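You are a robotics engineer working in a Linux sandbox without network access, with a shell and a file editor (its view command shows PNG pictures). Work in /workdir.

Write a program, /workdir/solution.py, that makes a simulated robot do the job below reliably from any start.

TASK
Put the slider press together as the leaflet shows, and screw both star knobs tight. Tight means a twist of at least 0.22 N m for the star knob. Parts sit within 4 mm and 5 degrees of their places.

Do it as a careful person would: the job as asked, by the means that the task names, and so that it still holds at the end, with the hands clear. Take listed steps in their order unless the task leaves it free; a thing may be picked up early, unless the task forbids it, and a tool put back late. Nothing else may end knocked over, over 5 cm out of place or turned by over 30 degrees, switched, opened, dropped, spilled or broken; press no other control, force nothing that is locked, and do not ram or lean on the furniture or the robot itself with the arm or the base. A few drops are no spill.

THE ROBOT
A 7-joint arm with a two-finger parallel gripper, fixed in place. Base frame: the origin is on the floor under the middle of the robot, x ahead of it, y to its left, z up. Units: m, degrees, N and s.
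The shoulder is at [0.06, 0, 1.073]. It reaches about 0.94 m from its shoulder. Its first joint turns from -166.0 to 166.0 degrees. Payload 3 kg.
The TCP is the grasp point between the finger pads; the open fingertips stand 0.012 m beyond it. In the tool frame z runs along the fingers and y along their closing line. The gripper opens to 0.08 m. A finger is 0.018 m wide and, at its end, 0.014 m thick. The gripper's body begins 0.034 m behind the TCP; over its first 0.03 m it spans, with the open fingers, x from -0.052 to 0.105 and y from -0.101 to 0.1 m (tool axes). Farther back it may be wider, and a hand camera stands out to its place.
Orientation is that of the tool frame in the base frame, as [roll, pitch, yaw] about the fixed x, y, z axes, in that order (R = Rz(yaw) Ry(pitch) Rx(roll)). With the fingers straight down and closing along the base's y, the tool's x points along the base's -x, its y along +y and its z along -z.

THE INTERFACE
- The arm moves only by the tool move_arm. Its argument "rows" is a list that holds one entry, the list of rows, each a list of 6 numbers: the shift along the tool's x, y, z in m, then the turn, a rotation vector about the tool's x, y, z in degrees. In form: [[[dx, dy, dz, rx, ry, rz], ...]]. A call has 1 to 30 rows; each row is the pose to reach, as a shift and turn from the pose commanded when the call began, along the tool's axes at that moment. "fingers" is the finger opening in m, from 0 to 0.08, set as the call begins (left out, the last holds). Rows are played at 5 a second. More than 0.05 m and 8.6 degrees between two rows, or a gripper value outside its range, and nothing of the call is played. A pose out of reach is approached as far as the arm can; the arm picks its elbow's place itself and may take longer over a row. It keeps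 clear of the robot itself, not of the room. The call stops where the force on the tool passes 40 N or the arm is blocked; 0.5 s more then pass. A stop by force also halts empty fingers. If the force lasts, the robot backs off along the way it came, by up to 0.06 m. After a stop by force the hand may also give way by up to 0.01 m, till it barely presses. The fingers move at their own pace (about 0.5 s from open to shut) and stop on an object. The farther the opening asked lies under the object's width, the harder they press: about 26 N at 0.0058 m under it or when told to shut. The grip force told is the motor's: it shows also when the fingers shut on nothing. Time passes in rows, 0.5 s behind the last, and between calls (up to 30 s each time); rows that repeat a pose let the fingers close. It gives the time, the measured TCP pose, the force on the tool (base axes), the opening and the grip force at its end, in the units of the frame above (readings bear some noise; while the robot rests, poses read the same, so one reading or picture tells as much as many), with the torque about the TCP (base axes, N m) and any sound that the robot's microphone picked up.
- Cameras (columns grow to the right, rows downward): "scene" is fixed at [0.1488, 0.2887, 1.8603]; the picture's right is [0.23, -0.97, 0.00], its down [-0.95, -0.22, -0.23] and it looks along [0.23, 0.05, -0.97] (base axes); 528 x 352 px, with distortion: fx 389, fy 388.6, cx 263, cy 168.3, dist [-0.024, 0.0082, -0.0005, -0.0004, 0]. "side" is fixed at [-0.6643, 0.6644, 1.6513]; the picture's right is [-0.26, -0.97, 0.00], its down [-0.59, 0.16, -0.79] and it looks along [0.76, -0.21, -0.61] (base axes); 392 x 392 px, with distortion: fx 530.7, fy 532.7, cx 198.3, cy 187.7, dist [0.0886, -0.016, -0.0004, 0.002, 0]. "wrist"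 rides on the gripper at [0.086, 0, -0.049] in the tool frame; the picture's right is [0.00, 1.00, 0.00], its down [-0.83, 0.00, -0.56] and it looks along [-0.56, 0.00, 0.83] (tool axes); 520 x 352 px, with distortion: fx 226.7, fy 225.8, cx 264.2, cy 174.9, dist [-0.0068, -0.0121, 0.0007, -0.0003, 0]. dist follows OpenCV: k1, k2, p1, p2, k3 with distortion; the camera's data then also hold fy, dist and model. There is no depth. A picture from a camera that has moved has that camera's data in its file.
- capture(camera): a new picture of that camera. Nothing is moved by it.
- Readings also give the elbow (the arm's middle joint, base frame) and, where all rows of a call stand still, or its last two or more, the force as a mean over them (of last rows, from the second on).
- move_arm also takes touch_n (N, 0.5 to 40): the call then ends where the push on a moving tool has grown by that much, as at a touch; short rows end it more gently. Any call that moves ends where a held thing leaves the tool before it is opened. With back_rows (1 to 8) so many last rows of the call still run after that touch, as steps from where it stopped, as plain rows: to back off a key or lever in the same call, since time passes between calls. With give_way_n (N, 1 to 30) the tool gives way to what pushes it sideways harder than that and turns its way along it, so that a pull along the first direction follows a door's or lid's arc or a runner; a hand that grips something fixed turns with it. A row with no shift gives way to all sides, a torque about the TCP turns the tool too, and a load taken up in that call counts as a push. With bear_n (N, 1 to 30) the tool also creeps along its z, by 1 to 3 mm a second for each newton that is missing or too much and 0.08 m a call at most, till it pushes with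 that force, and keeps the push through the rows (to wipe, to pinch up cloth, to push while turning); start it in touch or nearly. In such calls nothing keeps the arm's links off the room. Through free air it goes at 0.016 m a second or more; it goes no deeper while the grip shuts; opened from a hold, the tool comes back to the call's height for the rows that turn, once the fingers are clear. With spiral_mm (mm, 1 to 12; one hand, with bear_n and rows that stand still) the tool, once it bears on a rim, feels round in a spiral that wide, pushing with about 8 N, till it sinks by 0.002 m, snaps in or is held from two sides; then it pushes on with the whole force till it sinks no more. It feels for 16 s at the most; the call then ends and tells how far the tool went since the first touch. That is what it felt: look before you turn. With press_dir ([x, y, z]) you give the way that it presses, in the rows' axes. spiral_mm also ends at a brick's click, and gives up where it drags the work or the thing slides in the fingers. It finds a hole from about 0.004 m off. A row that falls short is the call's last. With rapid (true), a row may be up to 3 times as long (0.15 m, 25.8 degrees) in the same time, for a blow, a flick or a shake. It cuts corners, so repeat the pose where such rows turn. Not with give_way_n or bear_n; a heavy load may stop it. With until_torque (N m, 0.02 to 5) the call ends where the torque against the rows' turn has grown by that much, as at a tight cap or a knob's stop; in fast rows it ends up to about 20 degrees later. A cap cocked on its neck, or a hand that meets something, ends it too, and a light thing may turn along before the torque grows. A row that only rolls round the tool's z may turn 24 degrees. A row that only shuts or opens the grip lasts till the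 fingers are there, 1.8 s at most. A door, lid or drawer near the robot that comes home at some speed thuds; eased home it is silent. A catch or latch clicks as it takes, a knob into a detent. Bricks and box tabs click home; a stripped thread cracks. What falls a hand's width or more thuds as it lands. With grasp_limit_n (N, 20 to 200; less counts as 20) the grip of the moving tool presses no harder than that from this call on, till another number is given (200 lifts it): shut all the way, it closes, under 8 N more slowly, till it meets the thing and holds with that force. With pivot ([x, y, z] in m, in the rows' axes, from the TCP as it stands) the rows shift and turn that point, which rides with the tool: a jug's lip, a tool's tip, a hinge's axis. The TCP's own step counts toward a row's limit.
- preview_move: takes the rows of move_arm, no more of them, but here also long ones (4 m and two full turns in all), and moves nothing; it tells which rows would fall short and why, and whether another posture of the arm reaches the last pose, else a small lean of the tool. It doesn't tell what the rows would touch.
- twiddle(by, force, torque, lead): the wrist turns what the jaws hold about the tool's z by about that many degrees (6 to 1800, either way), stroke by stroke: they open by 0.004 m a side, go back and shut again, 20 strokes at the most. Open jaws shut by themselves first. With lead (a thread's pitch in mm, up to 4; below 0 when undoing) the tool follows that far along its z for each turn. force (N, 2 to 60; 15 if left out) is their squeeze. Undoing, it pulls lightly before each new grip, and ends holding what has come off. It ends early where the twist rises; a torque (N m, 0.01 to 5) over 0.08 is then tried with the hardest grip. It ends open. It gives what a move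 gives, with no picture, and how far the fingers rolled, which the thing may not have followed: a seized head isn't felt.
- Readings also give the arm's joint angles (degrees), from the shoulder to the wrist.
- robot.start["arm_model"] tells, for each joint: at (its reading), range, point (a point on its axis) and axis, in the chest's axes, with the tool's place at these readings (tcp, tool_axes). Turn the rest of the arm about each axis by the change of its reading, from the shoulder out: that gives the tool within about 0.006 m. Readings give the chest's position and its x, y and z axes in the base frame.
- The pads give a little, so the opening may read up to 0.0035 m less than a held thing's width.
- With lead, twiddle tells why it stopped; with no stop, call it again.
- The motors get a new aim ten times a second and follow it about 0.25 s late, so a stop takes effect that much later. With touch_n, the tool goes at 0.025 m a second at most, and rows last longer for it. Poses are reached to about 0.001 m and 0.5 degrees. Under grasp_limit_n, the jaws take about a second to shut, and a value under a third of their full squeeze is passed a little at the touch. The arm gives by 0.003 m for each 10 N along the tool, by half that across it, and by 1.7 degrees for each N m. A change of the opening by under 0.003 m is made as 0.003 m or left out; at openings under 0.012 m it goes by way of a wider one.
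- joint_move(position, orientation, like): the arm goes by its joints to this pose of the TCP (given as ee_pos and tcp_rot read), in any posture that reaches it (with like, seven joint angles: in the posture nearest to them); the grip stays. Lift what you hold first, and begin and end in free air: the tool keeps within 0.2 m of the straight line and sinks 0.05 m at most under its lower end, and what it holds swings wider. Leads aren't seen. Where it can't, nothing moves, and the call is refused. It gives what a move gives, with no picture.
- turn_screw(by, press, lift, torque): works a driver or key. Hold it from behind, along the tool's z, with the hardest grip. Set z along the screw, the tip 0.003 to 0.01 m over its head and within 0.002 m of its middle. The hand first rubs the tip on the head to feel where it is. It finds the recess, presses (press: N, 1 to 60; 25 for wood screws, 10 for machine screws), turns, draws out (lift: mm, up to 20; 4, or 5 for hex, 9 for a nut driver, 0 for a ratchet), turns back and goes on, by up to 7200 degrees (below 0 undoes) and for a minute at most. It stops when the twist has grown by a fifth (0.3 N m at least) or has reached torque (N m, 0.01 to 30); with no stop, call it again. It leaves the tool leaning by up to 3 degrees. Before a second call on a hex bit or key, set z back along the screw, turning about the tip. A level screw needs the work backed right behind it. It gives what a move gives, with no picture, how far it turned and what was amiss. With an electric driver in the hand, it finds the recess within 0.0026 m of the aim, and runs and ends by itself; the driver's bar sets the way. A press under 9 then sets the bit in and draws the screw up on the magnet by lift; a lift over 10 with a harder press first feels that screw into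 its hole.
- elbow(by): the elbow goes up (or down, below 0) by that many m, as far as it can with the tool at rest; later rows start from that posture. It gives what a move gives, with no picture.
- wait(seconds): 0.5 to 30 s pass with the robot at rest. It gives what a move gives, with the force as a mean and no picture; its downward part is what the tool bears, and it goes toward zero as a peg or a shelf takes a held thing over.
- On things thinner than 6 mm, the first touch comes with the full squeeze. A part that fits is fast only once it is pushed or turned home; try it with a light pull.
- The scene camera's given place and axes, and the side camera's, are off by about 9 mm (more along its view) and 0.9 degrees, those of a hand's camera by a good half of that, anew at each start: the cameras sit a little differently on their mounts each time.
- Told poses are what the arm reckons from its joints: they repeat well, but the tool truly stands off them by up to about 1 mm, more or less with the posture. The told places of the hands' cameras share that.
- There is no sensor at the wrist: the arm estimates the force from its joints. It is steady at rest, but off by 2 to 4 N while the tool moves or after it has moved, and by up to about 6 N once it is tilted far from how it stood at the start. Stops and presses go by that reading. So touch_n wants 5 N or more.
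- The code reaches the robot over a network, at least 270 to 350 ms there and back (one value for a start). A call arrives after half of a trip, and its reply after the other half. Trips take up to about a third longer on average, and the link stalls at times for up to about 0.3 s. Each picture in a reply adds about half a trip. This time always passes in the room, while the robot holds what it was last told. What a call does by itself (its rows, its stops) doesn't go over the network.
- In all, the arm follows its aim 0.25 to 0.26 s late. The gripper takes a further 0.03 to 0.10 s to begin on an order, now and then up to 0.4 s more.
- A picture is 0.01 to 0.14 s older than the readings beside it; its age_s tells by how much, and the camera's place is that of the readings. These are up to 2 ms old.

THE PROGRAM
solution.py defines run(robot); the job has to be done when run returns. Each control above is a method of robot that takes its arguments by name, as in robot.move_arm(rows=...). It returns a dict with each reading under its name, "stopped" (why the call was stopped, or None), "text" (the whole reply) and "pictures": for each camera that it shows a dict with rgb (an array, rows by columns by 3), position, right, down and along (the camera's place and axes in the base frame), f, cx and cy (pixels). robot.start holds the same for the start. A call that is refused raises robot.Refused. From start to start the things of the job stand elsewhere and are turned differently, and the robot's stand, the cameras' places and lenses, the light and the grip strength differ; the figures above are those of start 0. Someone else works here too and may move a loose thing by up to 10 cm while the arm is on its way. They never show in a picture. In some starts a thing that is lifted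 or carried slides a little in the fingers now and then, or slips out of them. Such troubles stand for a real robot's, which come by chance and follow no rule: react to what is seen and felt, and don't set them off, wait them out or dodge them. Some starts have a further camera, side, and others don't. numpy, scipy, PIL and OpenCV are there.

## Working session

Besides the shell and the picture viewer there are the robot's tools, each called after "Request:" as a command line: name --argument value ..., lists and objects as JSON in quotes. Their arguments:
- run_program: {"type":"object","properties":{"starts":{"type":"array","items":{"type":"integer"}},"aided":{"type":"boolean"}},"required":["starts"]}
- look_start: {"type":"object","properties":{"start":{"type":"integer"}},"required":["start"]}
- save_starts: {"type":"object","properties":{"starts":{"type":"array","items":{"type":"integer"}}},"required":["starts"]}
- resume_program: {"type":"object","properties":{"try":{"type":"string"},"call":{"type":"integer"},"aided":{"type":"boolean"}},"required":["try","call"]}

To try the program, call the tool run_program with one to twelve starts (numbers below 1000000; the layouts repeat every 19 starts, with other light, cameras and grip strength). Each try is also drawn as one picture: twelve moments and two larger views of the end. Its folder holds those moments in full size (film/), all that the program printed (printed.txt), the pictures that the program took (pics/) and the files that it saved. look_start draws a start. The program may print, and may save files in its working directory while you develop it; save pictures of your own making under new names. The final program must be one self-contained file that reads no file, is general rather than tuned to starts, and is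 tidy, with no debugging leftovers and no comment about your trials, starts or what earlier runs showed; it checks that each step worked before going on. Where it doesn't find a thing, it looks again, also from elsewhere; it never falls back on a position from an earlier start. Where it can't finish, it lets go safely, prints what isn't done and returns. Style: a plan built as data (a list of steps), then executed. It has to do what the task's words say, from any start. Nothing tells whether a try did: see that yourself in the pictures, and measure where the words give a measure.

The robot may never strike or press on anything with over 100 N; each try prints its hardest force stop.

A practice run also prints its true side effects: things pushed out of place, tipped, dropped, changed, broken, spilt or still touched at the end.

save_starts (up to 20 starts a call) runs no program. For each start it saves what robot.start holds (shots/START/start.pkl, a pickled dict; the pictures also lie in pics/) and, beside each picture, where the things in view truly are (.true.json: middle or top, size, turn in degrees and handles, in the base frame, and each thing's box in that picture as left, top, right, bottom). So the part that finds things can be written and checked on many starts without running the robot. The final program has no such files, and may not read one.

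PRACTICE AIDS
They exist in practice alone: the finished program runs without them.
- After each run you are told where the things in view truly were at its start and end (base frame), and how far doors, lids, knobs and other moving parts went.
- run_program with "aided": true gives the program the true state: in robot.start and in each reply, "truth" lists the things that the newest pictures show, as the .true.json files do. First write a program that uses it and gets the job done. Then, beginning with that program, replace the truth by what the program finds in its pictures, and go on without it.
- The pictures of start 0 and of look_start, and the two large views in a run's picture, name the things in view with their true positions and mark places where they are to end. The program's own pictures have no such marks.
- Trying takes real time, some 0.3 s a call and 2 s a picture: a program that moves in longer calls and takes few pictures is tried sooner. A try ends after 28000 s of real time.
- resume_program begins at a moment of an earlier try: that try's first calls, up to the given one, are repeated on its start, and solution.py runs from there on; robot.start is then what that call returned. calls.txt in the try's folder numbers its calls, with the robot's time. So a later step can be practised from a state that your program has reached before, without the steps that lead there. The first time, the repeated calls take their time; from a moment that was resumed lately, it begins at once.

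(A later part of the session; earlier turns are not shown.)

```bash
cd /workdir; ls; cat build.sh; wc -l src/*; cat src/a_model.py src/b_view.py
```

```text
ba.py
build.sh
cal.pkl
dev.py
devfoot.py
g1.py
g2.py
g3.py
g4.py
geo.py
h0.pkl
lib0.py
mont.py
mot.py
old
pics
probe.py
runs
shots
sol.py
solution.py
src
start0
t1.py
t2.py
tr.sh
tries.py
v
x0.pkl
#!/bin/sh
cd /workdir; cat src/[a-z]_*.py > sol.py; cat sol.py devfoot.py > solution.py
  290 src/a_model.py
  268 src/b_view.py
  145 src/c_arm.py
  114 src/d_bench.py
  438 src/e_job.py
 1255 total
"""Assembles the slider press: finds the parts with the hand camera, seats them by touch, screws the knobs tight."""
from collections import Counter
from dataclasses import dataclass, field
from functools import cached_property
from itertools import product

import cv2
import numpy as np
from scipy.spatial.transform import Rotation

MM = 0.001
UP = np.array([0.0, 0.0, 1.0])
SHOULDER = np.array([0.06, 0.0, 1.073])
TABLE = 0.740
AMPLE = 30 * MM


# ---------------------------------------------------------------- geometry

def turn(axes, degrees):
    return Rotation.from_euler(axes, degrees, degrees=True).as_matrix()


def heading(vector):
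    return np.degrees(np.arctan2(vector[1], vector[0]))


def toward(degrees):
    angle = np.radians(degrees)
    return np.stack([np.cos(angle), np.sin(angle), 0 * angle], -1)


def grid(*axes):
    return np.stack(np.meshgrid(*axes, indexing="ij"), -1).reshape(-1, len(axes))


def span(half, step):
    count = int(round(half / step))
    return np.arange(-count, count + 1) * step


def hoop(radius, *heights):
    angle, z = grid(np.arange(0, 360, 30), heights).T
    return (radius * toward(angle) + z[:, None] * UP) * MM


def sheet(x, y, z):
    return grid(np.linspace(-x, x, 7), np.linspace(-y, y, 7), [z]) * MM


@dataclass
class Pose:
    p: np.ndarray = field(default_factory=lambda: np.zeros(3))
    R: np.ndarray = field(default_factory=lambda: np.eye(3))

    def __matmul__(self, other):
        return Pose(self.outer(other.p), self.R @ other.R)

    def inverse(self):
        return Pose(-self.p @ self.R, self.R.T)

    def outer(self, points):
        return points @ self.R.T + self.p

    def inner(self, points):
        return (points - self.p) @ self.R

    def moved(self, shift, spin=(0, 0, 0)):
        return Pose(self.p + shift, Rotation.from_rotvec(spin).as_matrix() @ self.R)

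    @property
    def yaw(self):
        return heading(self.R[:, 0])

    @property
    def lean(self):
        return np.degrees(np.arccos(np.clip(self.R[2, 2], -1, 1)))


def upright(x, y, z, yaw=0.0):
    return Pose(np.array([x, y, z], float), turn("z", yaw))


def slab(start, ray, low, high):
    ray = np.where(abs(ray) < 1e-9, 1e-9, ray)
    a, b = (low - start) / ray, (high - start) / ray
    return np.minimum(a, b), np.maximum(a, b)


def corner_distance(gaps):
    return np.linalg.norm(np.maximum(gaps, 0), axis=-1) + np.minimum(gaps.max(-1), 0)


SKIN = 0.5 * MM


class Round:
    """A cylindrical body in a thing's own frame (sizes in mm); its edges are its two flanks."""

    def __init__(self, radius, low, high, x=0, y=0):
        self.radius, self.low, self.high = radius * MM, low * MM, high * MM
        self.middle = np.array([x, y, 0]) * MM
        self.corners = self.middle + hoop(radius, low, high)

    def distance(self, points):
        side = np.linalg.norm((points - self.middle)[..., :2], axis=-1) - self.radius
        return corner_distance(np.stack([side, np.maximum(self.low - points[..., 2], points[..., 2] - self.high)], -1))

    def hides(self, points, eye):
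        start, ray = (points - self.middle)[:, :2], eye - points
        a, b = (ray[:, :2] ** 2).sum(1) + 1e-12, (ray[:, :2] * start).sum(1)
        root = np.sqrt(np.maximum(b * b - a * ((start ** 2).sum(1) - (self.radius - SKIN) ** 2), 0))
        first, last = slab(points[:, 2], ray[:, 2], self.low + SKIN, self.high - SKIN)
        return np.maximum(np.maximum(first, (-b - root) / a), 0) < np.minimum(np.minimum(last, (-b + root) / a), 1)

    def edge(self, eye):
        sight = (eye - self.middle)[:2]
        spread = np.degrees(np.arccos(self.radius / max(self.radius, np.linalg.norm(sight))))
        side, z = grid([-spread, spread], np.arange(self.low + 3 * MM, self.high - 2 * MM, 4 * MM)).T
        return self.middle + self.radius * toward(heading(sight) + side) + z[:, None] * UP, np.tile(UP, (len(z), 1))


class Block:
    """A box-shaped body in a thing's own frame (spans in mm), leaning back by some degrees."""

    def __init__(self, x, y, z, lean=0):
        self.low, self.high = np.sort(np.array([x, y, z], float)).T * MM
        self.axes = turn("x", -lean)
        self.corners = grid(x, y, z) * MM @ self.axes.T

    def distance(self, points):
        points = points @ self.axes
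        return corner_distance(np.maximum(self.low - points, points - self.high))

    def hides(self, points, eye):
        first, last = slab(points @ self.axes, (eye - points) @ self.axes, self.low + SKIN, self.high - SKIN)
        return np.maximum(first.max(1), 0) < np.minimum(last.min(1), 1)


class Circle:
    """A level circular edge, six-lobed for a star (sizes in mm)."""

    def __init__(self, radius, z, x=0, y=0, lobes=0):
        angle = np.linspace(0, 360, int(10 + radius * (2.4 if lobes else 1.3)), endpoint=False)
        wave = np.radians(6 * angle)[:, None]
        reach = radius + lobes * np.cos(wave)
        self.points = (np.array([x, y, z]) + reach * toward(angle)) * MM
        self.along = toward(angle + 90) - 6 * lobes * np.sin(wave) / reach * toward(angle)

    def edge(self, eye):
        return self.points, self.along


class Path(Circle):
    """Straight edges from corner to corner (in mm), sampled short of the corners."""

    def __init__(self, *corners):
        points, along = [], []
        for start, end in zip(np.array(corners[:-1], float), np.array(corners[1:], float)):
            length = np.linalg.norm(end - start)
            shares = np.linspace(0.05, 0.95, int(length / 6))[:, None]
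            points.append(start + shares * (end - start))
            along.append(0 * shares + (end - start) / length)
        self.points, self.along = np.vstack(points) * MM, np.vstack(along)


def frame(x, y, z):
    return Path((x, y, z), (-x, y, z), (-x, -y, z), (x, -y, z), (x, y, z))


# ---------------------------------------------------------------- the things

@dataclass(eq=False)
class Kind:
    """What a thing looks like. The first edge is the one to search by; the patch shows the thing's colour.

    Period is the turn after which it looks the same (0 for round things); leans are those at which to look for it if it falls.
    """
    name: str
    bodies: list
    edges: list = ()
    colour: str = ""
    patch: np.ndarray = None
    period: int = 0
    leans: tuple = (0,)

    @cached_property
    def hull(self):
        return np.vstack([body.corners for body in self.bodies])

    @cached_property
    def middle(self):
        return (self.hull.min(0) + self.hull.max(0)) / 2

    @cached_property
    def size(self):
        return np.linalg.norm(self.hull - self.middle, axis=1).max()

    def resting(self, axes, spot):
        """The pose with these axes that has its middle over the spot and its lowest point at the spot's height."""
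        return Pose(spot - np.r_[(axes @ self.middle)[:2], (self.hull @ axes[2]).min()], axes)


PEGS = [(44, 43), (44, -43), (-44, 43), (-44, -43)]
POSTS = [(103.5, 0), (-103.5, 0)]
SHAFTS = [Round(4.8, 18, 84, *at) for at in POSTS] + [Round(3.9, 84, 107, *at) for at in POSTS]

BASE = Kind("base", [Block((-123.6, 123.6), (-83.6, 83.6), (0, 17)), Block((-122, 122), (-82, 82), (0, 18)),
                     *[Round(5, 18, 23, *at) for at in PEGS], *SHAFTS],
            [frame(123.6, 83.6, 16.7), *[Circle(5, 22.5, *at) for at in PEGS], *[Circle(5, 18.2, *at) for at in PEGS], *SHAFTS],
            "steel", grid(span(112, 16), [-77, -68, 68, 77], [18]) * MM, 180)
DISC = Kind("floor disc", [Round(25.6, 0, 11.6)], [Circle(25.5, 11.4), Circle(25.5, 0.4), Round(25.5, 0, 12)],
            "white", hoop(17, 12), leans=(0, 20, 40, 60, 75, 90))
RING = Kind("ring", [Round(29.6, 0, 38)], [Circle(29.5, 37.6), Circle(29.7, 0.3), Round(29.6, 0, 38)],
            "red", hoop(28.5, 12, 26), leans=(0, 18, 36, 54, 72, 90))
PUNCH = Kind("punch", [Round(25.5, 0, 9), Round(12, 9, 45), Round(6, 45, 69)],
             [Circle(25.5, 8.8), Circle(25.3, 0.4), Circle(11.9, 44.4), Round(12, 9, 45), Round(5.8, 45, 64)],
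             "steel", np.vstack([hoop(19, 9), hoop(7, 30)]), leans=(0, 18, 36, 54, 72, 90, 110, 130, 155))
SLEEVE = Kind("sleeve", [Round(10.3, 0, 62)], [Circle(10.3, 61.6), Circle(10.3, 0.3), Circle(5.8, 61.6), Round(10.2, 0, 62)],
              "brass", hoop(7, 12, 28, 44), leans=(0, 25, 45, 60, 75, 90))
PLATE = Kind("pressure plate", [Block((-118.7, 118.7), (-57.7, 57.7), (0, 10)), Round(12, 10, 29), Round(14, 29, 45)],
             [frame(118.7, 57.7, 9.8), *[Circle(7, 10, *at) for at in PEGS], *[Circle(5.7, 10, *at) for at in POSTS],
              Circle(13.7, 44.6), Round(12.2, 10, 29), Round(14, 29, 45)], "black", sheet(105, 48, 10), 180, (0, 12))
KNOB = Kind("star knob", [Round(15, 8, 22), Round(10, 0, 8)],
            [Circle(16.1, 21.6, lobes=1.4), Circle(16.2, 8.4, lobes=1.4), Circle(4.3, 22)],
            "blue", hoop(10, 19), 60, (0, 22, 46, 68, 90, 120, 150, 180))
TRAY = [Block((-133, 133), (-162, 162), (0, 4)),
        *[Block((s * 128, s * 133), (-162, 162), (0, 12)) for s in (-1, 1)],
        *[Block((-133, 133), (s * 157, s * 162), (0, 12)) for s in (-1, 1)]]
PINS = [Round(4, 0, 18, s * x, s * -108) for x in (-30, 92) for s in (-1, 1)]
GREY_TRAY = Kind("grey tray", TRAY, [frame(133, 162, 12)], "grey", sheet(120, 150, 4), 180)
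TEAL_TRAY = Kind("teal tray", TRAY + PINS, [frame(133, 162, 12)], "teal", sheet(120, 150, 4), 180)
LEAFLET = Kind("leaflet", [Block((-300, 300), (0, 120), (0, 300), lean=26)], [Path((-210, 0, 1), (210, 0, 1))],
               "paper", grid(np.arange(-200, 201, 25), [-1], [6, 12, 100]) @ turn("x", -27).T * MM, 180)


def finger_bodies(opening):
    half = opening / MM / 2
    shape = [(9.5, 0.5, 17, -14, 13), (12, 1, 30, -45, -4), (12, 1, 60, -45, -16)]
    return [Block((-x, x), (s * (half + near), s * (half + far)), (low, high)) for x, near, far, low, high in shape for s in (-1, 1)]


@dataclass(eq=False)
class Thing:
    """A thing at a pose. Its riders are things that sit on it, with poses in its frame."""
    kind: Kind
    pose: Pose
    riders: list = field(default_factory=list)

    @property
    def middle(self):
        return self.pose.outer(self.kind.middle)

    def pieces(self):
        return [(self.kind, self.pose)] + [(rider.kind, self.pose @ rider.pose) for rider in self.riders]

    def hides(self, points, eye):
        hidden, rays = np.zeros(len(points), bool), points - eye
        for kind, pose in self.pieces():
            beside = np.linalg.norm(np.cross(rays, pose.outer(kind.middle) - eye), axis=1) / np.linalg.norm(rays, axis=1)
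            near = beside < kind.size
            if near.any():
                hidden[near] |= np.any([body.hides(pose.inner(points[near]), pose.inner(eye)) for body in kind.bodies], 0)
        return hidden

    def distance(self, points):
        """How far each point is from the thing, counted up to AMPLE."""
        gaps = np.full(len(points), AMPLE)
        for kind, pose in self.pieces():
            near = np.linalg.norm(points - pose.outer(kind.middle), axis=1) < kind.size + AMPLE
            if near.any():
                gaps[near] = np.min([gaps[near], *(body.distance(pose.inner(points[near])) for body in kind.bodies)], 0)
        return gaps

    def overlaps(self, other):
        cores = ((a.pose.outer(0.6 * a.kind.hull + 0.4 * a.kind.middle), b) for a, b in ((self, other), (other, self)))
        return any(thing.distance(core).min() < 0 for core, thing in cores)

    def outline(self, view, others=()):
        """The edge points that the view can see, with the image normal of each."""
        points, along = [], []
        for kind, pose in self.pieces():
            for places, directions in (edge.edge(pose.inner(view.camera.p)) for edge in kind.edges):
                points.append(pose.outer(places))
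                along.append(directions @ pose.R.T)
        points, along = np.vstack(points), np.vstack(along)
        seen = view.shows(points, {self, *others})
        points, along = points[seen], along[seen]
        tangent = view.project(points + 0.1 * MM * along) - view.project(points)
        return points, tangent[:, ::-1] * [1, -1] / np.linalg.norm(tangent, axis=1, keepdims=True)


# ---------------------------------------------------------------- pictures

SIGHT = 0.6


def sample(image, uv):
    flat = uv.reshape(-1, 2)
    padded = np.zeros((len(flat) // 1024 * 1024 + 1024, 2), np.float32)
    padded[:len(flat)] = flat
    values = cv2.remap(image, padded.reshape(-1, 1024, 2), None, cv2.INTER_LINEAR, borderMode=cv2.BORDER_REPLICATE)
    return values.reshape(len(padded), -1)[:len(flat)].reshape(uv.shape[:-1] + image.shape[2:])


def ramp(value, zero, one):
    return np.clip((value - zero) / (one - zero), 0, 1)


def strength(contrast):
    return contrast ** 2 / (contrast ** 2 + 0.04 ** 2)


# How well a pixel fits each colour, from log red/green, log blue/green and log brightness, all relative to the table top.
COLOURS = {
    "red": lambda r, b, v: ramp(r, 0.35, 0.7) * ramp(b, -0.5, -0.3),
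    "blue": lambda r, b, v: ramp(b, 0.45, 0.7),
    "brass": lambda r, b, v: ramp(b, -0.25, -0.5) * ramp(b + 0.9 * r, -0.25, -0.5),
    "steel": lambda r, b, v: ramp(abs(r + 0.14), 0.3, 0.18) * ramp(b - 0.15 * v, 0.03, 0.1) * ramp(v, -1.4, -0.9),
    "paper": lambda r, b, v: COLOURS["steel"](r, b, v) * ramp(v, -0.6, -0.2),
    "white": lambda r, b, v: ramp(abs(r + 0.14), 0.25, 0.15) * ramp(b, 0.0, 0.08) * ramp(v, -0.2, 0.15),
    "black": lambda r, b, v: ramp(abs(r + 0.1), 0.36, 0.22) * ramp(abs(b - 0.18), 0.45, 0.3) * ramp(v, -0.6, -1.0),
    "grey": lambda r, b, v: ramp(abs(r + 0.16), 0.25, 0.15) * ramp(b - 0.15 * v, 0.14, 0.22),
    "teal": lambda r, b, v: np.maximum(ramp(r, -0.25, -0.4) * ramp(b, 0.6, 0.45), 0.6 * COLOURS["black"](r, b, v)),
}


@dataclass
class Rig:
    """What is learnt about the hand camera: the correction of its told place, and how it renders the table's colour."""
    mount: Pose = field(default_factory=Pose)
    table_tints: list = field(default_factory=list)
    calibrated: bool = False


class View:
    """One picture of the hand camera, with the pose of the tool when it was taken."""

    def __init__(self, picture, tool, opening, rig):
        axes = np.array([picture["right"], picture["down"], picture["along"]], float).T
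        self.told = Pose(np.array(picture["position"], float), Rotation.from_matrix(axes).as_matrix())
        self.tool, self.rig = tool, rig
        self.fingers = Thing(Kind("fingers", finger_bodies(opening)), tool)
        self.focal = np.array([picture["f"], picture.get("fy", picture["f"])], float)
        self.centre = np.array([picture["cx"], picture["cy"]], float)
        self.lens = list(picture.get("dist", [0, 0, 0, 0]))[:4]
        self.rgb = np.asarray(picture["rgb"], np.float32)
        self.size = np.array(self.rgb.shape[1::-1])
        light = cv2.GaussianBlur((self.rgb + 25) ** 2, (0, 0), 0.7)
        level = cv2.GaussianBlur(light.mean(2), (0, 0), 5)[..., None]
        self.slopes = [cv2.Sobel(light, cv2.CV_32F, dx, 1 - dx, scale=1 / 16) / level for dx in (1, 0)]
        self.tone = np.log(cv2.GaussianBlur(self.rgb, (0, 0), 0.8) + 4)
        self.tint = self.tone @ np.float32([[1, 0, 1 / 3], [-1, -1, 1 / 3], [0, 1, 1 / 3]])
        r, b, v = np.moveaxis(self.tint, -1, 0)
        wooden = (r > 0.03) & (r < 0.5) & (b < -0.15) & (b > -0.7) & (v > np.percentile(v, 40))
        if wooden.mean() > 0.15:
            rig.table_tints.append(np.median(self.tint[wooden], 0))

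    @property
    def camera(self):
        return self.told @ self.rig.mount

    def project(self, points):
        q = self.camera.inner(points)
        x, y = np.moveaxis(np.clip(q[..., :2] / np.maximum(q[..., 2:], MM), -1.5, 1.5), -1, 0)
        k1, k2, p1, p2 = self.lens
        r2 = x * x + y * y
        radial = 1 + r2 * (k1 + k2 * r2)
        return self.centre + self.focal * np.stack([x * radial + 2 * p1 * x * y + p2 * (r2 + 2 * x * x),
                                                    y * radial + 2 * p2 * x * y + p1 * (r2 + 2 * y * y)], -1)

    def shows(self, points, things=()):
        """Which points are in the picture, near enough to make out, and hidden by neither the fingers nor the things."""
        uv, eye = self.project(points), self.camera.p
        seen = ((uv > 3) & (uv < self.size - 4)).all(-1) & (np.linalg.norm(points - eye, axis=-1) < SIGHT)
        for thing in (self.fingers, *things):
            if seen.any():
                seen[seen] = ~thing.hides(points[seen], eye)
        return seen

    def colour(self, name, points):
        table = np.median(self.rig.table_tints or [(0.2, -0.3, 4.7)], 0)
        return COLOURS[name](*np.moveaxis(sample(self.tint, self.project(points)) - table, -1, 0))

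    def contrast(self, uv, normals):
        """How strong an edge with these normals is at these pixels."""
        gx, gy = (sample(slope, uv) for slope in self.slopes)
        nx, ny = normals[..., :1], normals[..., 1:]
        across = np.linalg.norm(gx * nx + gy * ny, axis=-1)
        return np.maximum(across - np.linalg.norm(gx * ny - gy * nx, axis=-1), 0)

    def edge_offsets(self, uv, normals, reach):
        """Distance in pixels along each normal to the best edge nearby, and that edge's strength."""
        steps = np.arange(-reach - 0.5, reach + 0.75, 0.5)
        gx, gy = (sample(slope, uv[:, None] + steps[:, None] * normals[:, None]) for slope in self.slopes)
        profile = np.linalg.norm(gx * normals[:, None, :1] + gy * normals[:, None, 1:], axis=-1)
        before, here, after = profile[:, :-2], profile[:, 1:-1], profile[:, 2:]
        peaks = here * (here >= before) * (here > after)
        rows, best = np.arange(len(uv)), (peaks * np.exp(-(steps[1:-1] / reach) ** 2)).argmax(1)
        bend = np.minimum(before - 2 * here + after, -1e-6)[rows, best]
        offsets = steps[1:-1][best] + np.clip(0.25 * (before - after)[rows, best] / bend, -0.5, 0.5)
        found = self.contrast(uv + offsets[:, None] * normals, normals)
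        return offsets, strength(found) * (peaks[rows, best] > 0)


# ---------------------------------------------------------------- fitting and finding

ON_TABLE = np.array([0.02, 0.02, 0, 0, 0, 0.2])
FREE = np.array([0.02, 0.02, 0.02, 0.3, 0.3, 0.3])
SLIDING = np.array([0, 0, 0.003, 0, 0, 0])
SWINGING = np.array([0.003, 0.0005, 0.003, 0.005, 0.05, 0.05])
NEAR, FAR = (4, 3, 2, 1.5, 1.5), (14, 12, 10, 8, 6, 4, 3, 2, 1.5)
MOUNT_SLACK = np.array([0.006, 0.006, 0.006, 0.012, 0.012, 0.012])


def refine(things, views, others=(), slack=ON_TABLE, axes=np.eye(3), mount_slack=0, reaches=NEAR):
    """Moves the things (and the camera mount, given slack) until their outlines lie on the pictures' edges.

    Slack is the prior spread of the shifts along and the spins about the axes; zero holds one fixed.
    """
    rig = views[0].rig
    spread = np.r_[np.broadcast_to(slack, (len(things), 6)).ravel(), mount_slack * np.ones(6)]
    total = np.zeros(len(spread))
    for reach in reaches:
        matrix, vector = np.eye(len(spread)), -total
        for view in views:
            camera = view.camera
            for k, thing in enumerate(things):
                points, normals = thing.outline(view, [*things, *others])
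                if not len(points):
                    continue
                offsets, weights = view.edge_offsets(view.project(points), normals, reach)
                weights = 2 * weights / (1 + (offsets / (0.3 * reach)) ** 2)
                q = camera.inner(points)
                pull = normals * view.focal / q[:, 2:]
                pull = np.c_[pull, -(pull * q[:, :2]).sum(1) / q[:, 2]]
                push = pull @ camera.R.T
                index = np.r_[6 * k:6 * k + 6, -6:0]
                rows = np.c_[push @ axes, np.cross(points - thing.pose.p, push) @ axes, -pull, np.cross(pull, q)] * spread[index]
                matrix[np.ix_(index, index)] += rows.T @ (rows * weights[:, None])
                vector[index] += rows.T @ (offsets * weights)
        step = np.linalg.solve(matrix, vector)
        total += step
        *changes, last = (step * spread).reshape(-1, 6)
        for thing, change in zip(things, changes):
            thing.pose = thing.pose.moved(axes @ change[:3], axes @ change[3:])
        rig.mount = rig.mount @ Pose().moved(last[:3], last[3:])


def outline_fit(thing, views, others=()):
    """From 0 to 1: how much of the thing's visible outline lies on edges."""
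    edges = [np.zeros(5)]
    for view in views:
        points, normals = thing.outline(view, others)
        if len(points):
            offsets, weights = view.edge_offsets(view.project(points), normals, 1.5)
            edges.append(weights * ramp(abs(offsets), 2, 1))
    return np.concatenate(edges).mean()


def evidence(thing, views, others=()):
    """The outline's fit, lessened where the thing's patch does not have its colour."""
    others = [other for other in others if other is not thing] + [Thing(*piece) for piece in thing.pieces()[1:]]
    patch = thing.pose.outer(thing.kind.patch)
    colours = [view.colour(thing.kind.colour, patch)[view.shows(patch, others)] for view in views]
    return outline_fit(thing, views, others) * ramp(np.concatenate([[0], *colours]).mean(), 0.1, 0.7)


def candidates(kind, views, middle, half, floor, count):
    """Upright poses in a square about the middle where the kind's first edge and its colour show, best first."""
    edge = kind.edges[0]
    extent = np.linalg.norm(edge.points[:, :2], axis=1).max()
    cell = max(2 * MM, extent / 45)
    steps = span(half + extent, cell)
    points = grid(middle[0] + steps, middle[1] + steps, [floor + edge.points[0, 2]])
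    shape = (len(steps), len(steps))
    votes, cover = np.zeros(shape, np.complex64), np.zeros(shape, np.float32)
    for view in views:
        seen = view.shows(points)
        flat = np.zeros((len(points), 3), np.float32)
        flat[seen] = sample(view.tone, view.project(points[seen]))
        seen = cv2.erode(seen.reshape(shape).astype(np.uint8), np.ones((3, 3)))
        gx, gy = (cv2.Sobel(flat.reshape(*shape, 3), cv2.CV_32F, 1 - dx, dx, scale=1 / 8) for dx in (1, 0))
        doubled = ((gx + 1j * gy) ** 2).sum(2)
        votes += seen * doubled / (abs(doubled) + 0.06 ** 2)
        cover += seen
    votes /= np.maximum(cover, 1)
    best, best_yaw = np.full(shape, -1.0), np.zeros(shape)
    radius = int(extent / cell) + 1
    for yaw in heading(middle - SHOULDER) - 90 + span(kind.period / 2, np.degrees(1.5 * cell / extent)):
        at = np.round((edge.points @ turn("z", yaw).T)[:, :2] / cell).astype(int) + radius
        kernel = np.zeros((2 * radius + 1,) * 2, np.complex64)
        np.add.at(kernel, tuple(at.T), -np.exp(2j * np.radians(heading(edge.along.T) + yaw)) / len(at))
        score = sum(cv2.filter2D(part(votes).copy(), -1, part(kernel).copy(), borderType=cv2.BORDER_CONSTANT) for part in (np.real, np.imag))
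        best_yaw[score > best] = yaw
        best = np.maximum(best, score)
    peaks = np.flatnonzero((best == cv2.dilate(best, np.ones((5, 5)))) & (best > 0.15))
    peaks = peaks[abs(points[peaks, :2] - middle[:2]).max(1) <= half]
    poses = [upright(*points[k, :2], floor, best_yaw.flat[k]) for k in peaks]
    if not poses:
        return []
    patches = np.array([pose.outer(kind.patch) for pose in poses])
    seen = np.array([view.shows(patches) for view in views])
    colour = (seen * [view.colour(kind.colour, patches) for view in views]).sum((0, 2)) / (seen.sum((0, 2)) + 1)
    score = best.flat[peaks] * colour
    return [poses[k] for k in np.argsort(-score)[:count] if score[k] > 0.08]


def align(thing, views, shifts, yaws=(0,), others=()):
    """Moves the thing by that shift and yaw with which its outline and colour suit the pictures best; returns how well."""
    axes, places = np.array([turn("z", yaw) @ thing.pose.R for yaw in yaws]), thing.pose.p + shifts
    placed = lambda points: (points @ axes.transpose(0, 2, 1))[:, None] + places[:, None]
    edges, colours = [np.zeros((len(axes), len(places), 5))], [np.zeros((len(axes), len(places), 1))]
    for view in views:
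        points, normals = thing.outline(view, others)
        if len(points):
            edges.append(np.sqrt(view.contrast(view.project(placed(thing.pose.inner(points))), normals).clip(0, 0.2)))
            seen = view.shows(thing.pose.outer(thing.kind.patch), others)
            colours.append(view.colour(thing.kind.colour, placed(thing.kind.patch[seen])))
    scores = np.concatenate(edges, -1).mean(-1) * (0.3 + np.concatenate(colours, -1).mean(-1))
    yaw, shift = np.unravel_index(scores.argmax(), scores.shape)
    thing.pose = Pose(places[shift], axes[yaw])
    return scores.max()


def square(half, step):
    return grid(span(half, step), span(half, step), [0])


def settle(thing, views, others=(), slack=ON_TABLE):
    """Fits a thing at rest that is known to within some 6 mm."""
    yaws = {0: [0], 60: span(25, 5)}.get(thing.kind.period, span(1.5, 0.5)) if thing.pose.lean < 10 else [0]
    align(thing, views, square(6, 1.5 if thing.kind.period else 1) * MM, yaws, others)
    refine([thing], views, others, slack, reaches=NEAR[1:])


def settle_in_hand(part, view, others):
    """Fits a held part, which may have slid down between the pads; the plate may have swung as well."""
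    slid = Thing(part.kind, part.pose)
    align(slid, [view], np.outer(np.arange(2, 14, 0.5), -MM * UP), others=others)
    for guess in (part, slid):
        refine([guess], [view], others, *((SWINGING, view.tool.R) if part.kind is PLATE else (SLIDING,)))
    if outline_fit(slid, [view], others) > outline_fit(part, [view], others) + 0.05:
        part.pose = slid.pose


def lying(kind, views, spot, others):
    """The likeliest few poses of a part that rests, at any lean, within 15 mm of the spot."""
    guesses = []
    for lean in kind.leans:
        reach = kind.size * (1 if kind is PLATE else np.sin(np.radians(lean)))
        for yaw in np.linspace(0, 360, int(reach / (1.5 * MM)) + 1, endpoint=False):
            part = Thing(kind, kind.resting(turn("yz", (lean, yaw)), spot))
            guesses.append((align(part, views, square(15, 2.5) * MM, others=others), part))
    best = [part for _, part in sorted(guesses, key=lambda guess: -guess[0])[:3]]
    for part in best:
        refine([part], views, others, FREE)
    return best
```

```bash
cd /workdir; cat src/c_arm.py src/d_bench.py
```

```text
# ---------------------------------------------------------------- the arm

CAMERA_PLACE = np.array([0.086, 0.0, -0.049])
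CAMERA_AXIS = np.array([-0.562, 0.0, 0.827])
FINGERS_DOWN = turn("y", 180)
ROLL_RANGE = (-85, 190)


class Trouble(Exception):
    """A step did not go as it should."""


def hand_axes(facing, tilt=0.0):
    """Fingers down, the camera looking along the facing; tilt swings the fingertips that way too."""
    return turn("yz", (180 - tilt, facing))


def bearing(point):
    return heading(point - SHOULDER)


def roll_of(tool):
    """The tool's facing from straight outward, as the one of its equal angles that is nearest the last joint's range."""
    middle = sum(ROLL_RANGE) / 2
    return (heading(tool.R[:, 1]) - 90 - bearing(tool.p) - middle + 180) % 360 - 180 + middle


def path(start, goal, step):
    """Poses on the way to the goal: round the robot rather than past it, rolling the way that the last joint allows."""
    ends = np.array([(np.hypot(*(pose.p - SHOULDER)[:2]), pose.p[2], bearing(pose.p), bearing(pose.p) + roll_of(pose))
                     for pose in (start, goal)])
    leans = [turn("z", -facing) @ pose.R for facing, pose in zip(ends[:, 3], (start, goal))]
    swing = Rotation.from_matrix(leans[1] @ leans[0].T).as_rotvec()
    out, up, around, roll = change = ends[1] - ends[0]
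    length = np.linalg.norm([out, up, np.radians(around) * ends[:, 0].max()])
    count = int(max(length / step, (abs(roll) + np.degrees(np.linalg.norm(swing))) / 8)) + 1
    poses = []
    for share in np.arange(1, count + 1) / count:
        radius, z, angle, facing = ends[0] + share * change
        axes = turn("z", facing) @ Rotation.from_rotvec(share * swing).as_matrix() @ leans[0]
        poses.append(Pose(np.r_[SHOULDER[:2], z] + radius * toward(angle), axes))
    return poses


def casing(half_width, *corners):
    """Points over a part of the hand, from its cross-section in the tool's x and z (in mm)."""
    section = np.vstack([np.linspace(a, b, int(np.hypot(*np.subtract(a, b)) / 7) + 2) for a, b in zip(corners, corners[1:])])
    return np.array([(x, y, z) for x, z in section for y in span(half_width, 7)]) * MM


PALM = np.vstack([casing(105, (-37, -100), (-37, -33), (37, -33), (37, -100)),
                  casing(35, (-54, -100), (-54, -45), (-40, -33), (66, -33), (107, -54), (107, -100))])
BALL = np.vstack([hoop(65 * np.cos(angle), 65 * np.sin(angle)) @ turn("z", 100 * angle) for angle in span(1.5, 0.15)])


def finger_points(opening):
    profile = [(0, -6), (0, 3), (0, 12), (7, 12), (14, 12), (16, 3), (19, -5), (26, -13), (33, -20), (40, -27)]
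    return np.array([(x, side * (opening / MM / 2 + y), z) for x in (-9, -3, 3, 9) for y, z in profile for side in (-1, 1)]) * MM


def hand_points(opening):
    return np.vstack([finger_points(opening), PALM])


class Arm:
    """The robot's controls in terms of poses. Positions are kept in the frame of the hand camera's told places."""

    def __init__(self, robot):
        self.robot, self.reading, self.rig = robot, robot.start, Rig()
        self.offsets = []
        model = robot.start["arm_model"]
        shoulder, _, _, elbow, wrist, _, _ = np.array(model["point"])
        self.stretch = np.linalg.norm(elbow - shoulder) + np.linalg.norm(wrist - elbow)
        hand = np.array(model["tcp"]) - wrist
        self.hand_length = abs(hand @ model["axis"][6])
        self.hand_offset = np.sqrt(hand @ hand - self.hand_length ** 2)

    @property
    def tool(self):
        offset = np.mean(self.offsets[-8:], 0) if self.offsets else 0
        return Pose(np.array(self.reading["ee_pos"]) + offset, turn("xyz", self.reading["tcp_rot"]))

    @property
    def opening(self):
        return self.reading["grip_width"]

    def wrist(self, tool):
        return tool.outer(self.hand_offset * toward(heading(tool.inner(SHOULDER))) - self.hand_length * UP)

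    def spare_reach(self, tool):
        return self.stretch - np.linalg.norm(self.wrist(tool) - SHOULDER)

    def wrist_points(self, tool):
        """Points over the wrist and the near end of the forearm."""
        wrist = self.wrist(tool)
        middles = [tool.outer(-0.16 * UP), tool.outer(-0.22 * UP), *(wrist + share * (SHOULDER - wrist) for share in (0, 0.1, 0.2))]
        return np.vstack([middle + BALL for middle in middles])

    def order(self, control, **arguments):
        """Calls one of the robot's controls; returns why it stopped, if it did."""
        try:
            self.reading = getattr(self.robot, control)(**arguments)
        except self.robot.Refused as refusal:
            raise Trouble(f"the robot refused: {refusal}") from refusal
        return self.reading["stopped"]

    def move(self, goal, step=0.045, **options):
        """Heads for the goal; returns why the robot stopped on the way, if it did."""
        poses = path(self.tool, goal, step)
        per_call = 30 if (self.tool.R[:, 1] @ np.transpose([pose.R[:, 1] for pose in poses])).min() > -0.7 else 15
        for first in range(0, len(poses), per_call):
            steps = [self.tool.inverse() @ pose for pose in poses[first:first + per_call]]
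            rows = [[*map(float, s.p), *map(float, Rotation.from_matrix(s.R).as_rotvec(degrees=True))] for s in steps]
            stopped = self.order("move_arm", rows=[rows], **options)
            if stopped:
                return stopped
        return None

    def miss(self, goal):
        return np.linalg.norm(self.tool.outer(0.05 * np.eye(3)) - goal.outer(0.05 * np.eye(3)), axis=1).max()

    def go(self, goal, within=6 * MM, **options):
        """A move that has to arrive; it is repeated once if it ends farther off than asked."""
        for _ in range(2):
            stopped = self.move(goal, **options)
            if stopped:
                raise Trouble(stopped)
            if self.miss(goal) < within:
                return
        if self.miss(goal) > 6 * MM:
            raise Trouble("the arm fell short of its aim")

    def rise(self, z):
        if z > self.tool.p[2] + MM:
            self.go(self.tool.moved((z - self.tool.p[2]) * UP), step=0.03)

    def grip(self, opening):
        self.order("move_arm", rows=[[[0.0] * 6] * 3], fingers=float(min(opening, 0.08)))

    def look(self):
        picture = self.robot.capture(camera="wrist")["pictures"]["wrist"]
        self.offsets.append(np.array(picture["position"]) - self.tool.R @ CAMERA_PLACE - self.reading["ee_pos"])
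        return View(picture, self.tool, self.opening, self.rig)


# ---------------------------------------------------------------- what is on the table

CARRY = TABLE + 0.125
OVERHEAD = TABLE + 0.3
SEEN = 0.45


class Bench:
    """What the robot knows of the table: the base with what is seated on it, the fixtures and the loose parts."""

    def __init__(self):
        self.base, self.fixtures, self.loose = None, [], []

    def things(self, but=None):
        return [thing for thing in (self.base, *self.fixtures, *self.loose) if thing and thing is not but]

    def parts(self, kind):
        return [part for part in self.loose if part.kind is kind]

    def trays(self):
        return [thing for thing in self.fixtures if thing.kind is not LEAFLET]

    def clearance(self, points, but=None):
        """The least room between the points and the table or the things on it."""
        return min([points[:, 2].min() - TABLE, *(thing.distance(points).min() for thing in self.things(but))])

    def floor(self, point, things):
        """The height of the topmost of these things, or of the table, at this place."""
        column = grid([point[0]], [point[1]], TABLE + np.arange(0.5, 130) * MM)
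        solid = np.any([np.zeros(len(column)), *(thing.distance(column) < 0 for thing in things)], 0)
        return column[solid, 2].max(initial=TABLE - 0.5 * MM) + 0.5 * MM

    def confirm(self, thing, views, others=(), slack=ON_TABLE, needed=SEEN):
        """Fits a known thing to new views; keeps the new pose only if the thing shows there."""
        others, before = [*self.things(thing), *others], thing.pose
        settle(thing, views, others, slack)
        if outline_fit(thing, views, others) > needed:
            return True
        thing.pose = before
        return False

    def something_moved(self, view):
        """Whether a loose part that the view should show well is no longer in its place."""
        for part in self.loose:
            others, copy = self.things(part), Thing(part.kind, part.pose)
            in_sight = view.shows(part.pose.outer(part.kind.edges[0].points), others).mean()
            if in_sight > 0.9 and np.linalg.norm(part.pose.p - view.camera.p) < 0.3:
                refine([copy], [view], others)
                if outline_fit(copy, [view], others) < 0.7 * SEEN:
                    return True
        return False

    # Taking stock

    def find_large(self, kind, views, middle, half, known=None):
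        """The one large thing of this kind near the middle, or None; of the known one it keeps the riders and the sense."""
        found = []
        for pose in candidates(kind, views, middle, half, TABLE, 2) + ([known.pose] if known else []):
            flipped = known is not None and pose.R[:, 0] @ known.pose.R[:, 0] < 0
            found.append(Thing(kind, pose @ upright(0, 0, 0, 180 * flipped), known.riders if known else []))
            settle(found[-1], views)
        scores = [evidence(thing, views) for thing in found]
        return found[np.argmax(scores)] if found and max(scores) > 0.35 else None

    def find_fixtures(self, views, kinds=(LEAFLET, GREY_TRAY, TEAL_TRAY)):
        known = {thing.kind: thing for thing in self.fixtures}
        found = (self.find_large(kind, views, self.base.pose.p, 0.5) or known.get(kind) for kind in kinds)
        self.fixtures = [thing for thing in found if thing]

    def find_parts(self, views, wanted, expected):
        """Takes stock of the wanted parts that stand upright beside the base or are where they are expected."""
        parts = [Thing(part.kind, part.pose) for part in expected]
        for kind, count in wanted.items():
            for pose in candidates(kind, views, self.base.pose.p, 0.7, TABLE + 2 * MM, 2 * count + 8):
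                if self.floor(pose.p, [self.base]) < TABLE + MM:
                    parts.append(Thing(kind, upright(*pose.p[:2], self.floor(pose.p, self.trays()), pose.yaw)))
        for part in parts:
            settle(part, views, [self.base])
        self.loose = []
        for score, part in sorted(((evidence(part, views, [self.base]), part) for part in parts), key=lambda guess: -guess[0]):
            if score > SEEN and len(self.parts(part.kind)) < wanted[part.kind] and not any(map(part.overlaps, self.loose)):
                self.loose.append(part)

    def scan(self, kind, views, spots):
        """Guesses, best first, at a part that may have fallen anyhow at one of the spots."""
        guesses = []
        for spot in spots:
            others = [thing for thing in self.things() if np.linalg.norm(thing.middle - spot) < thing.kind.size + 0.15]
            floors = [self.floor(spot + shift, others) for shift in square(15, 15) * MM]
            for floor in {min(floors), *(floor for floor in floors if floors.count(floor) > 2)}:
                place = np.r_[spot[:2], floor]
                near = [view for view in views if view.shows(place[None] + 0.02 * UP, others).all()]
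                near = sorted(near, key=lambda view: np.linalg.norm(view.camera.p - place))[:3]
                cloud = place + grid(span(15, 5), span(15, 5), [8, 16, 24]) * MM
                colours = [view.colour(kind.colour, cloud) * view.shows(cloud, others) for view in near]
                if len(near) > 1 and np.sort(np.mean(colours, 0))[-10] > 0.6:
                    guesses += [(evidence(part, near, others), part) for part in lying(kind, near, place, others)]
        found = []
        for score, part in sorted(guesses, key=lambda guess: -guess[0]):
            if score > 0.8 * SEEN and not any(map(part.overlaps, self.loose + found)):
                found.append(part)
        return found

    def examine(self, part, views):
        """Fits a part freely to close views, standing it upright if that suits them as well; says whether it shows."""
        others = self.things(part)
        refine([part], views, others, FREE, reaches=FAR[3:])
        standing = Thing(part.kind, upright(*part.middle[:2], self.floor(part.middle, others), part.pose.yaw))
        settle(standing, views, others)
        if evidence(standing, views, others) > evidence(part, views, others) - 0.06:
            part.pose = standing.pose
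        return evidence(part, views, others) > SEEN
```

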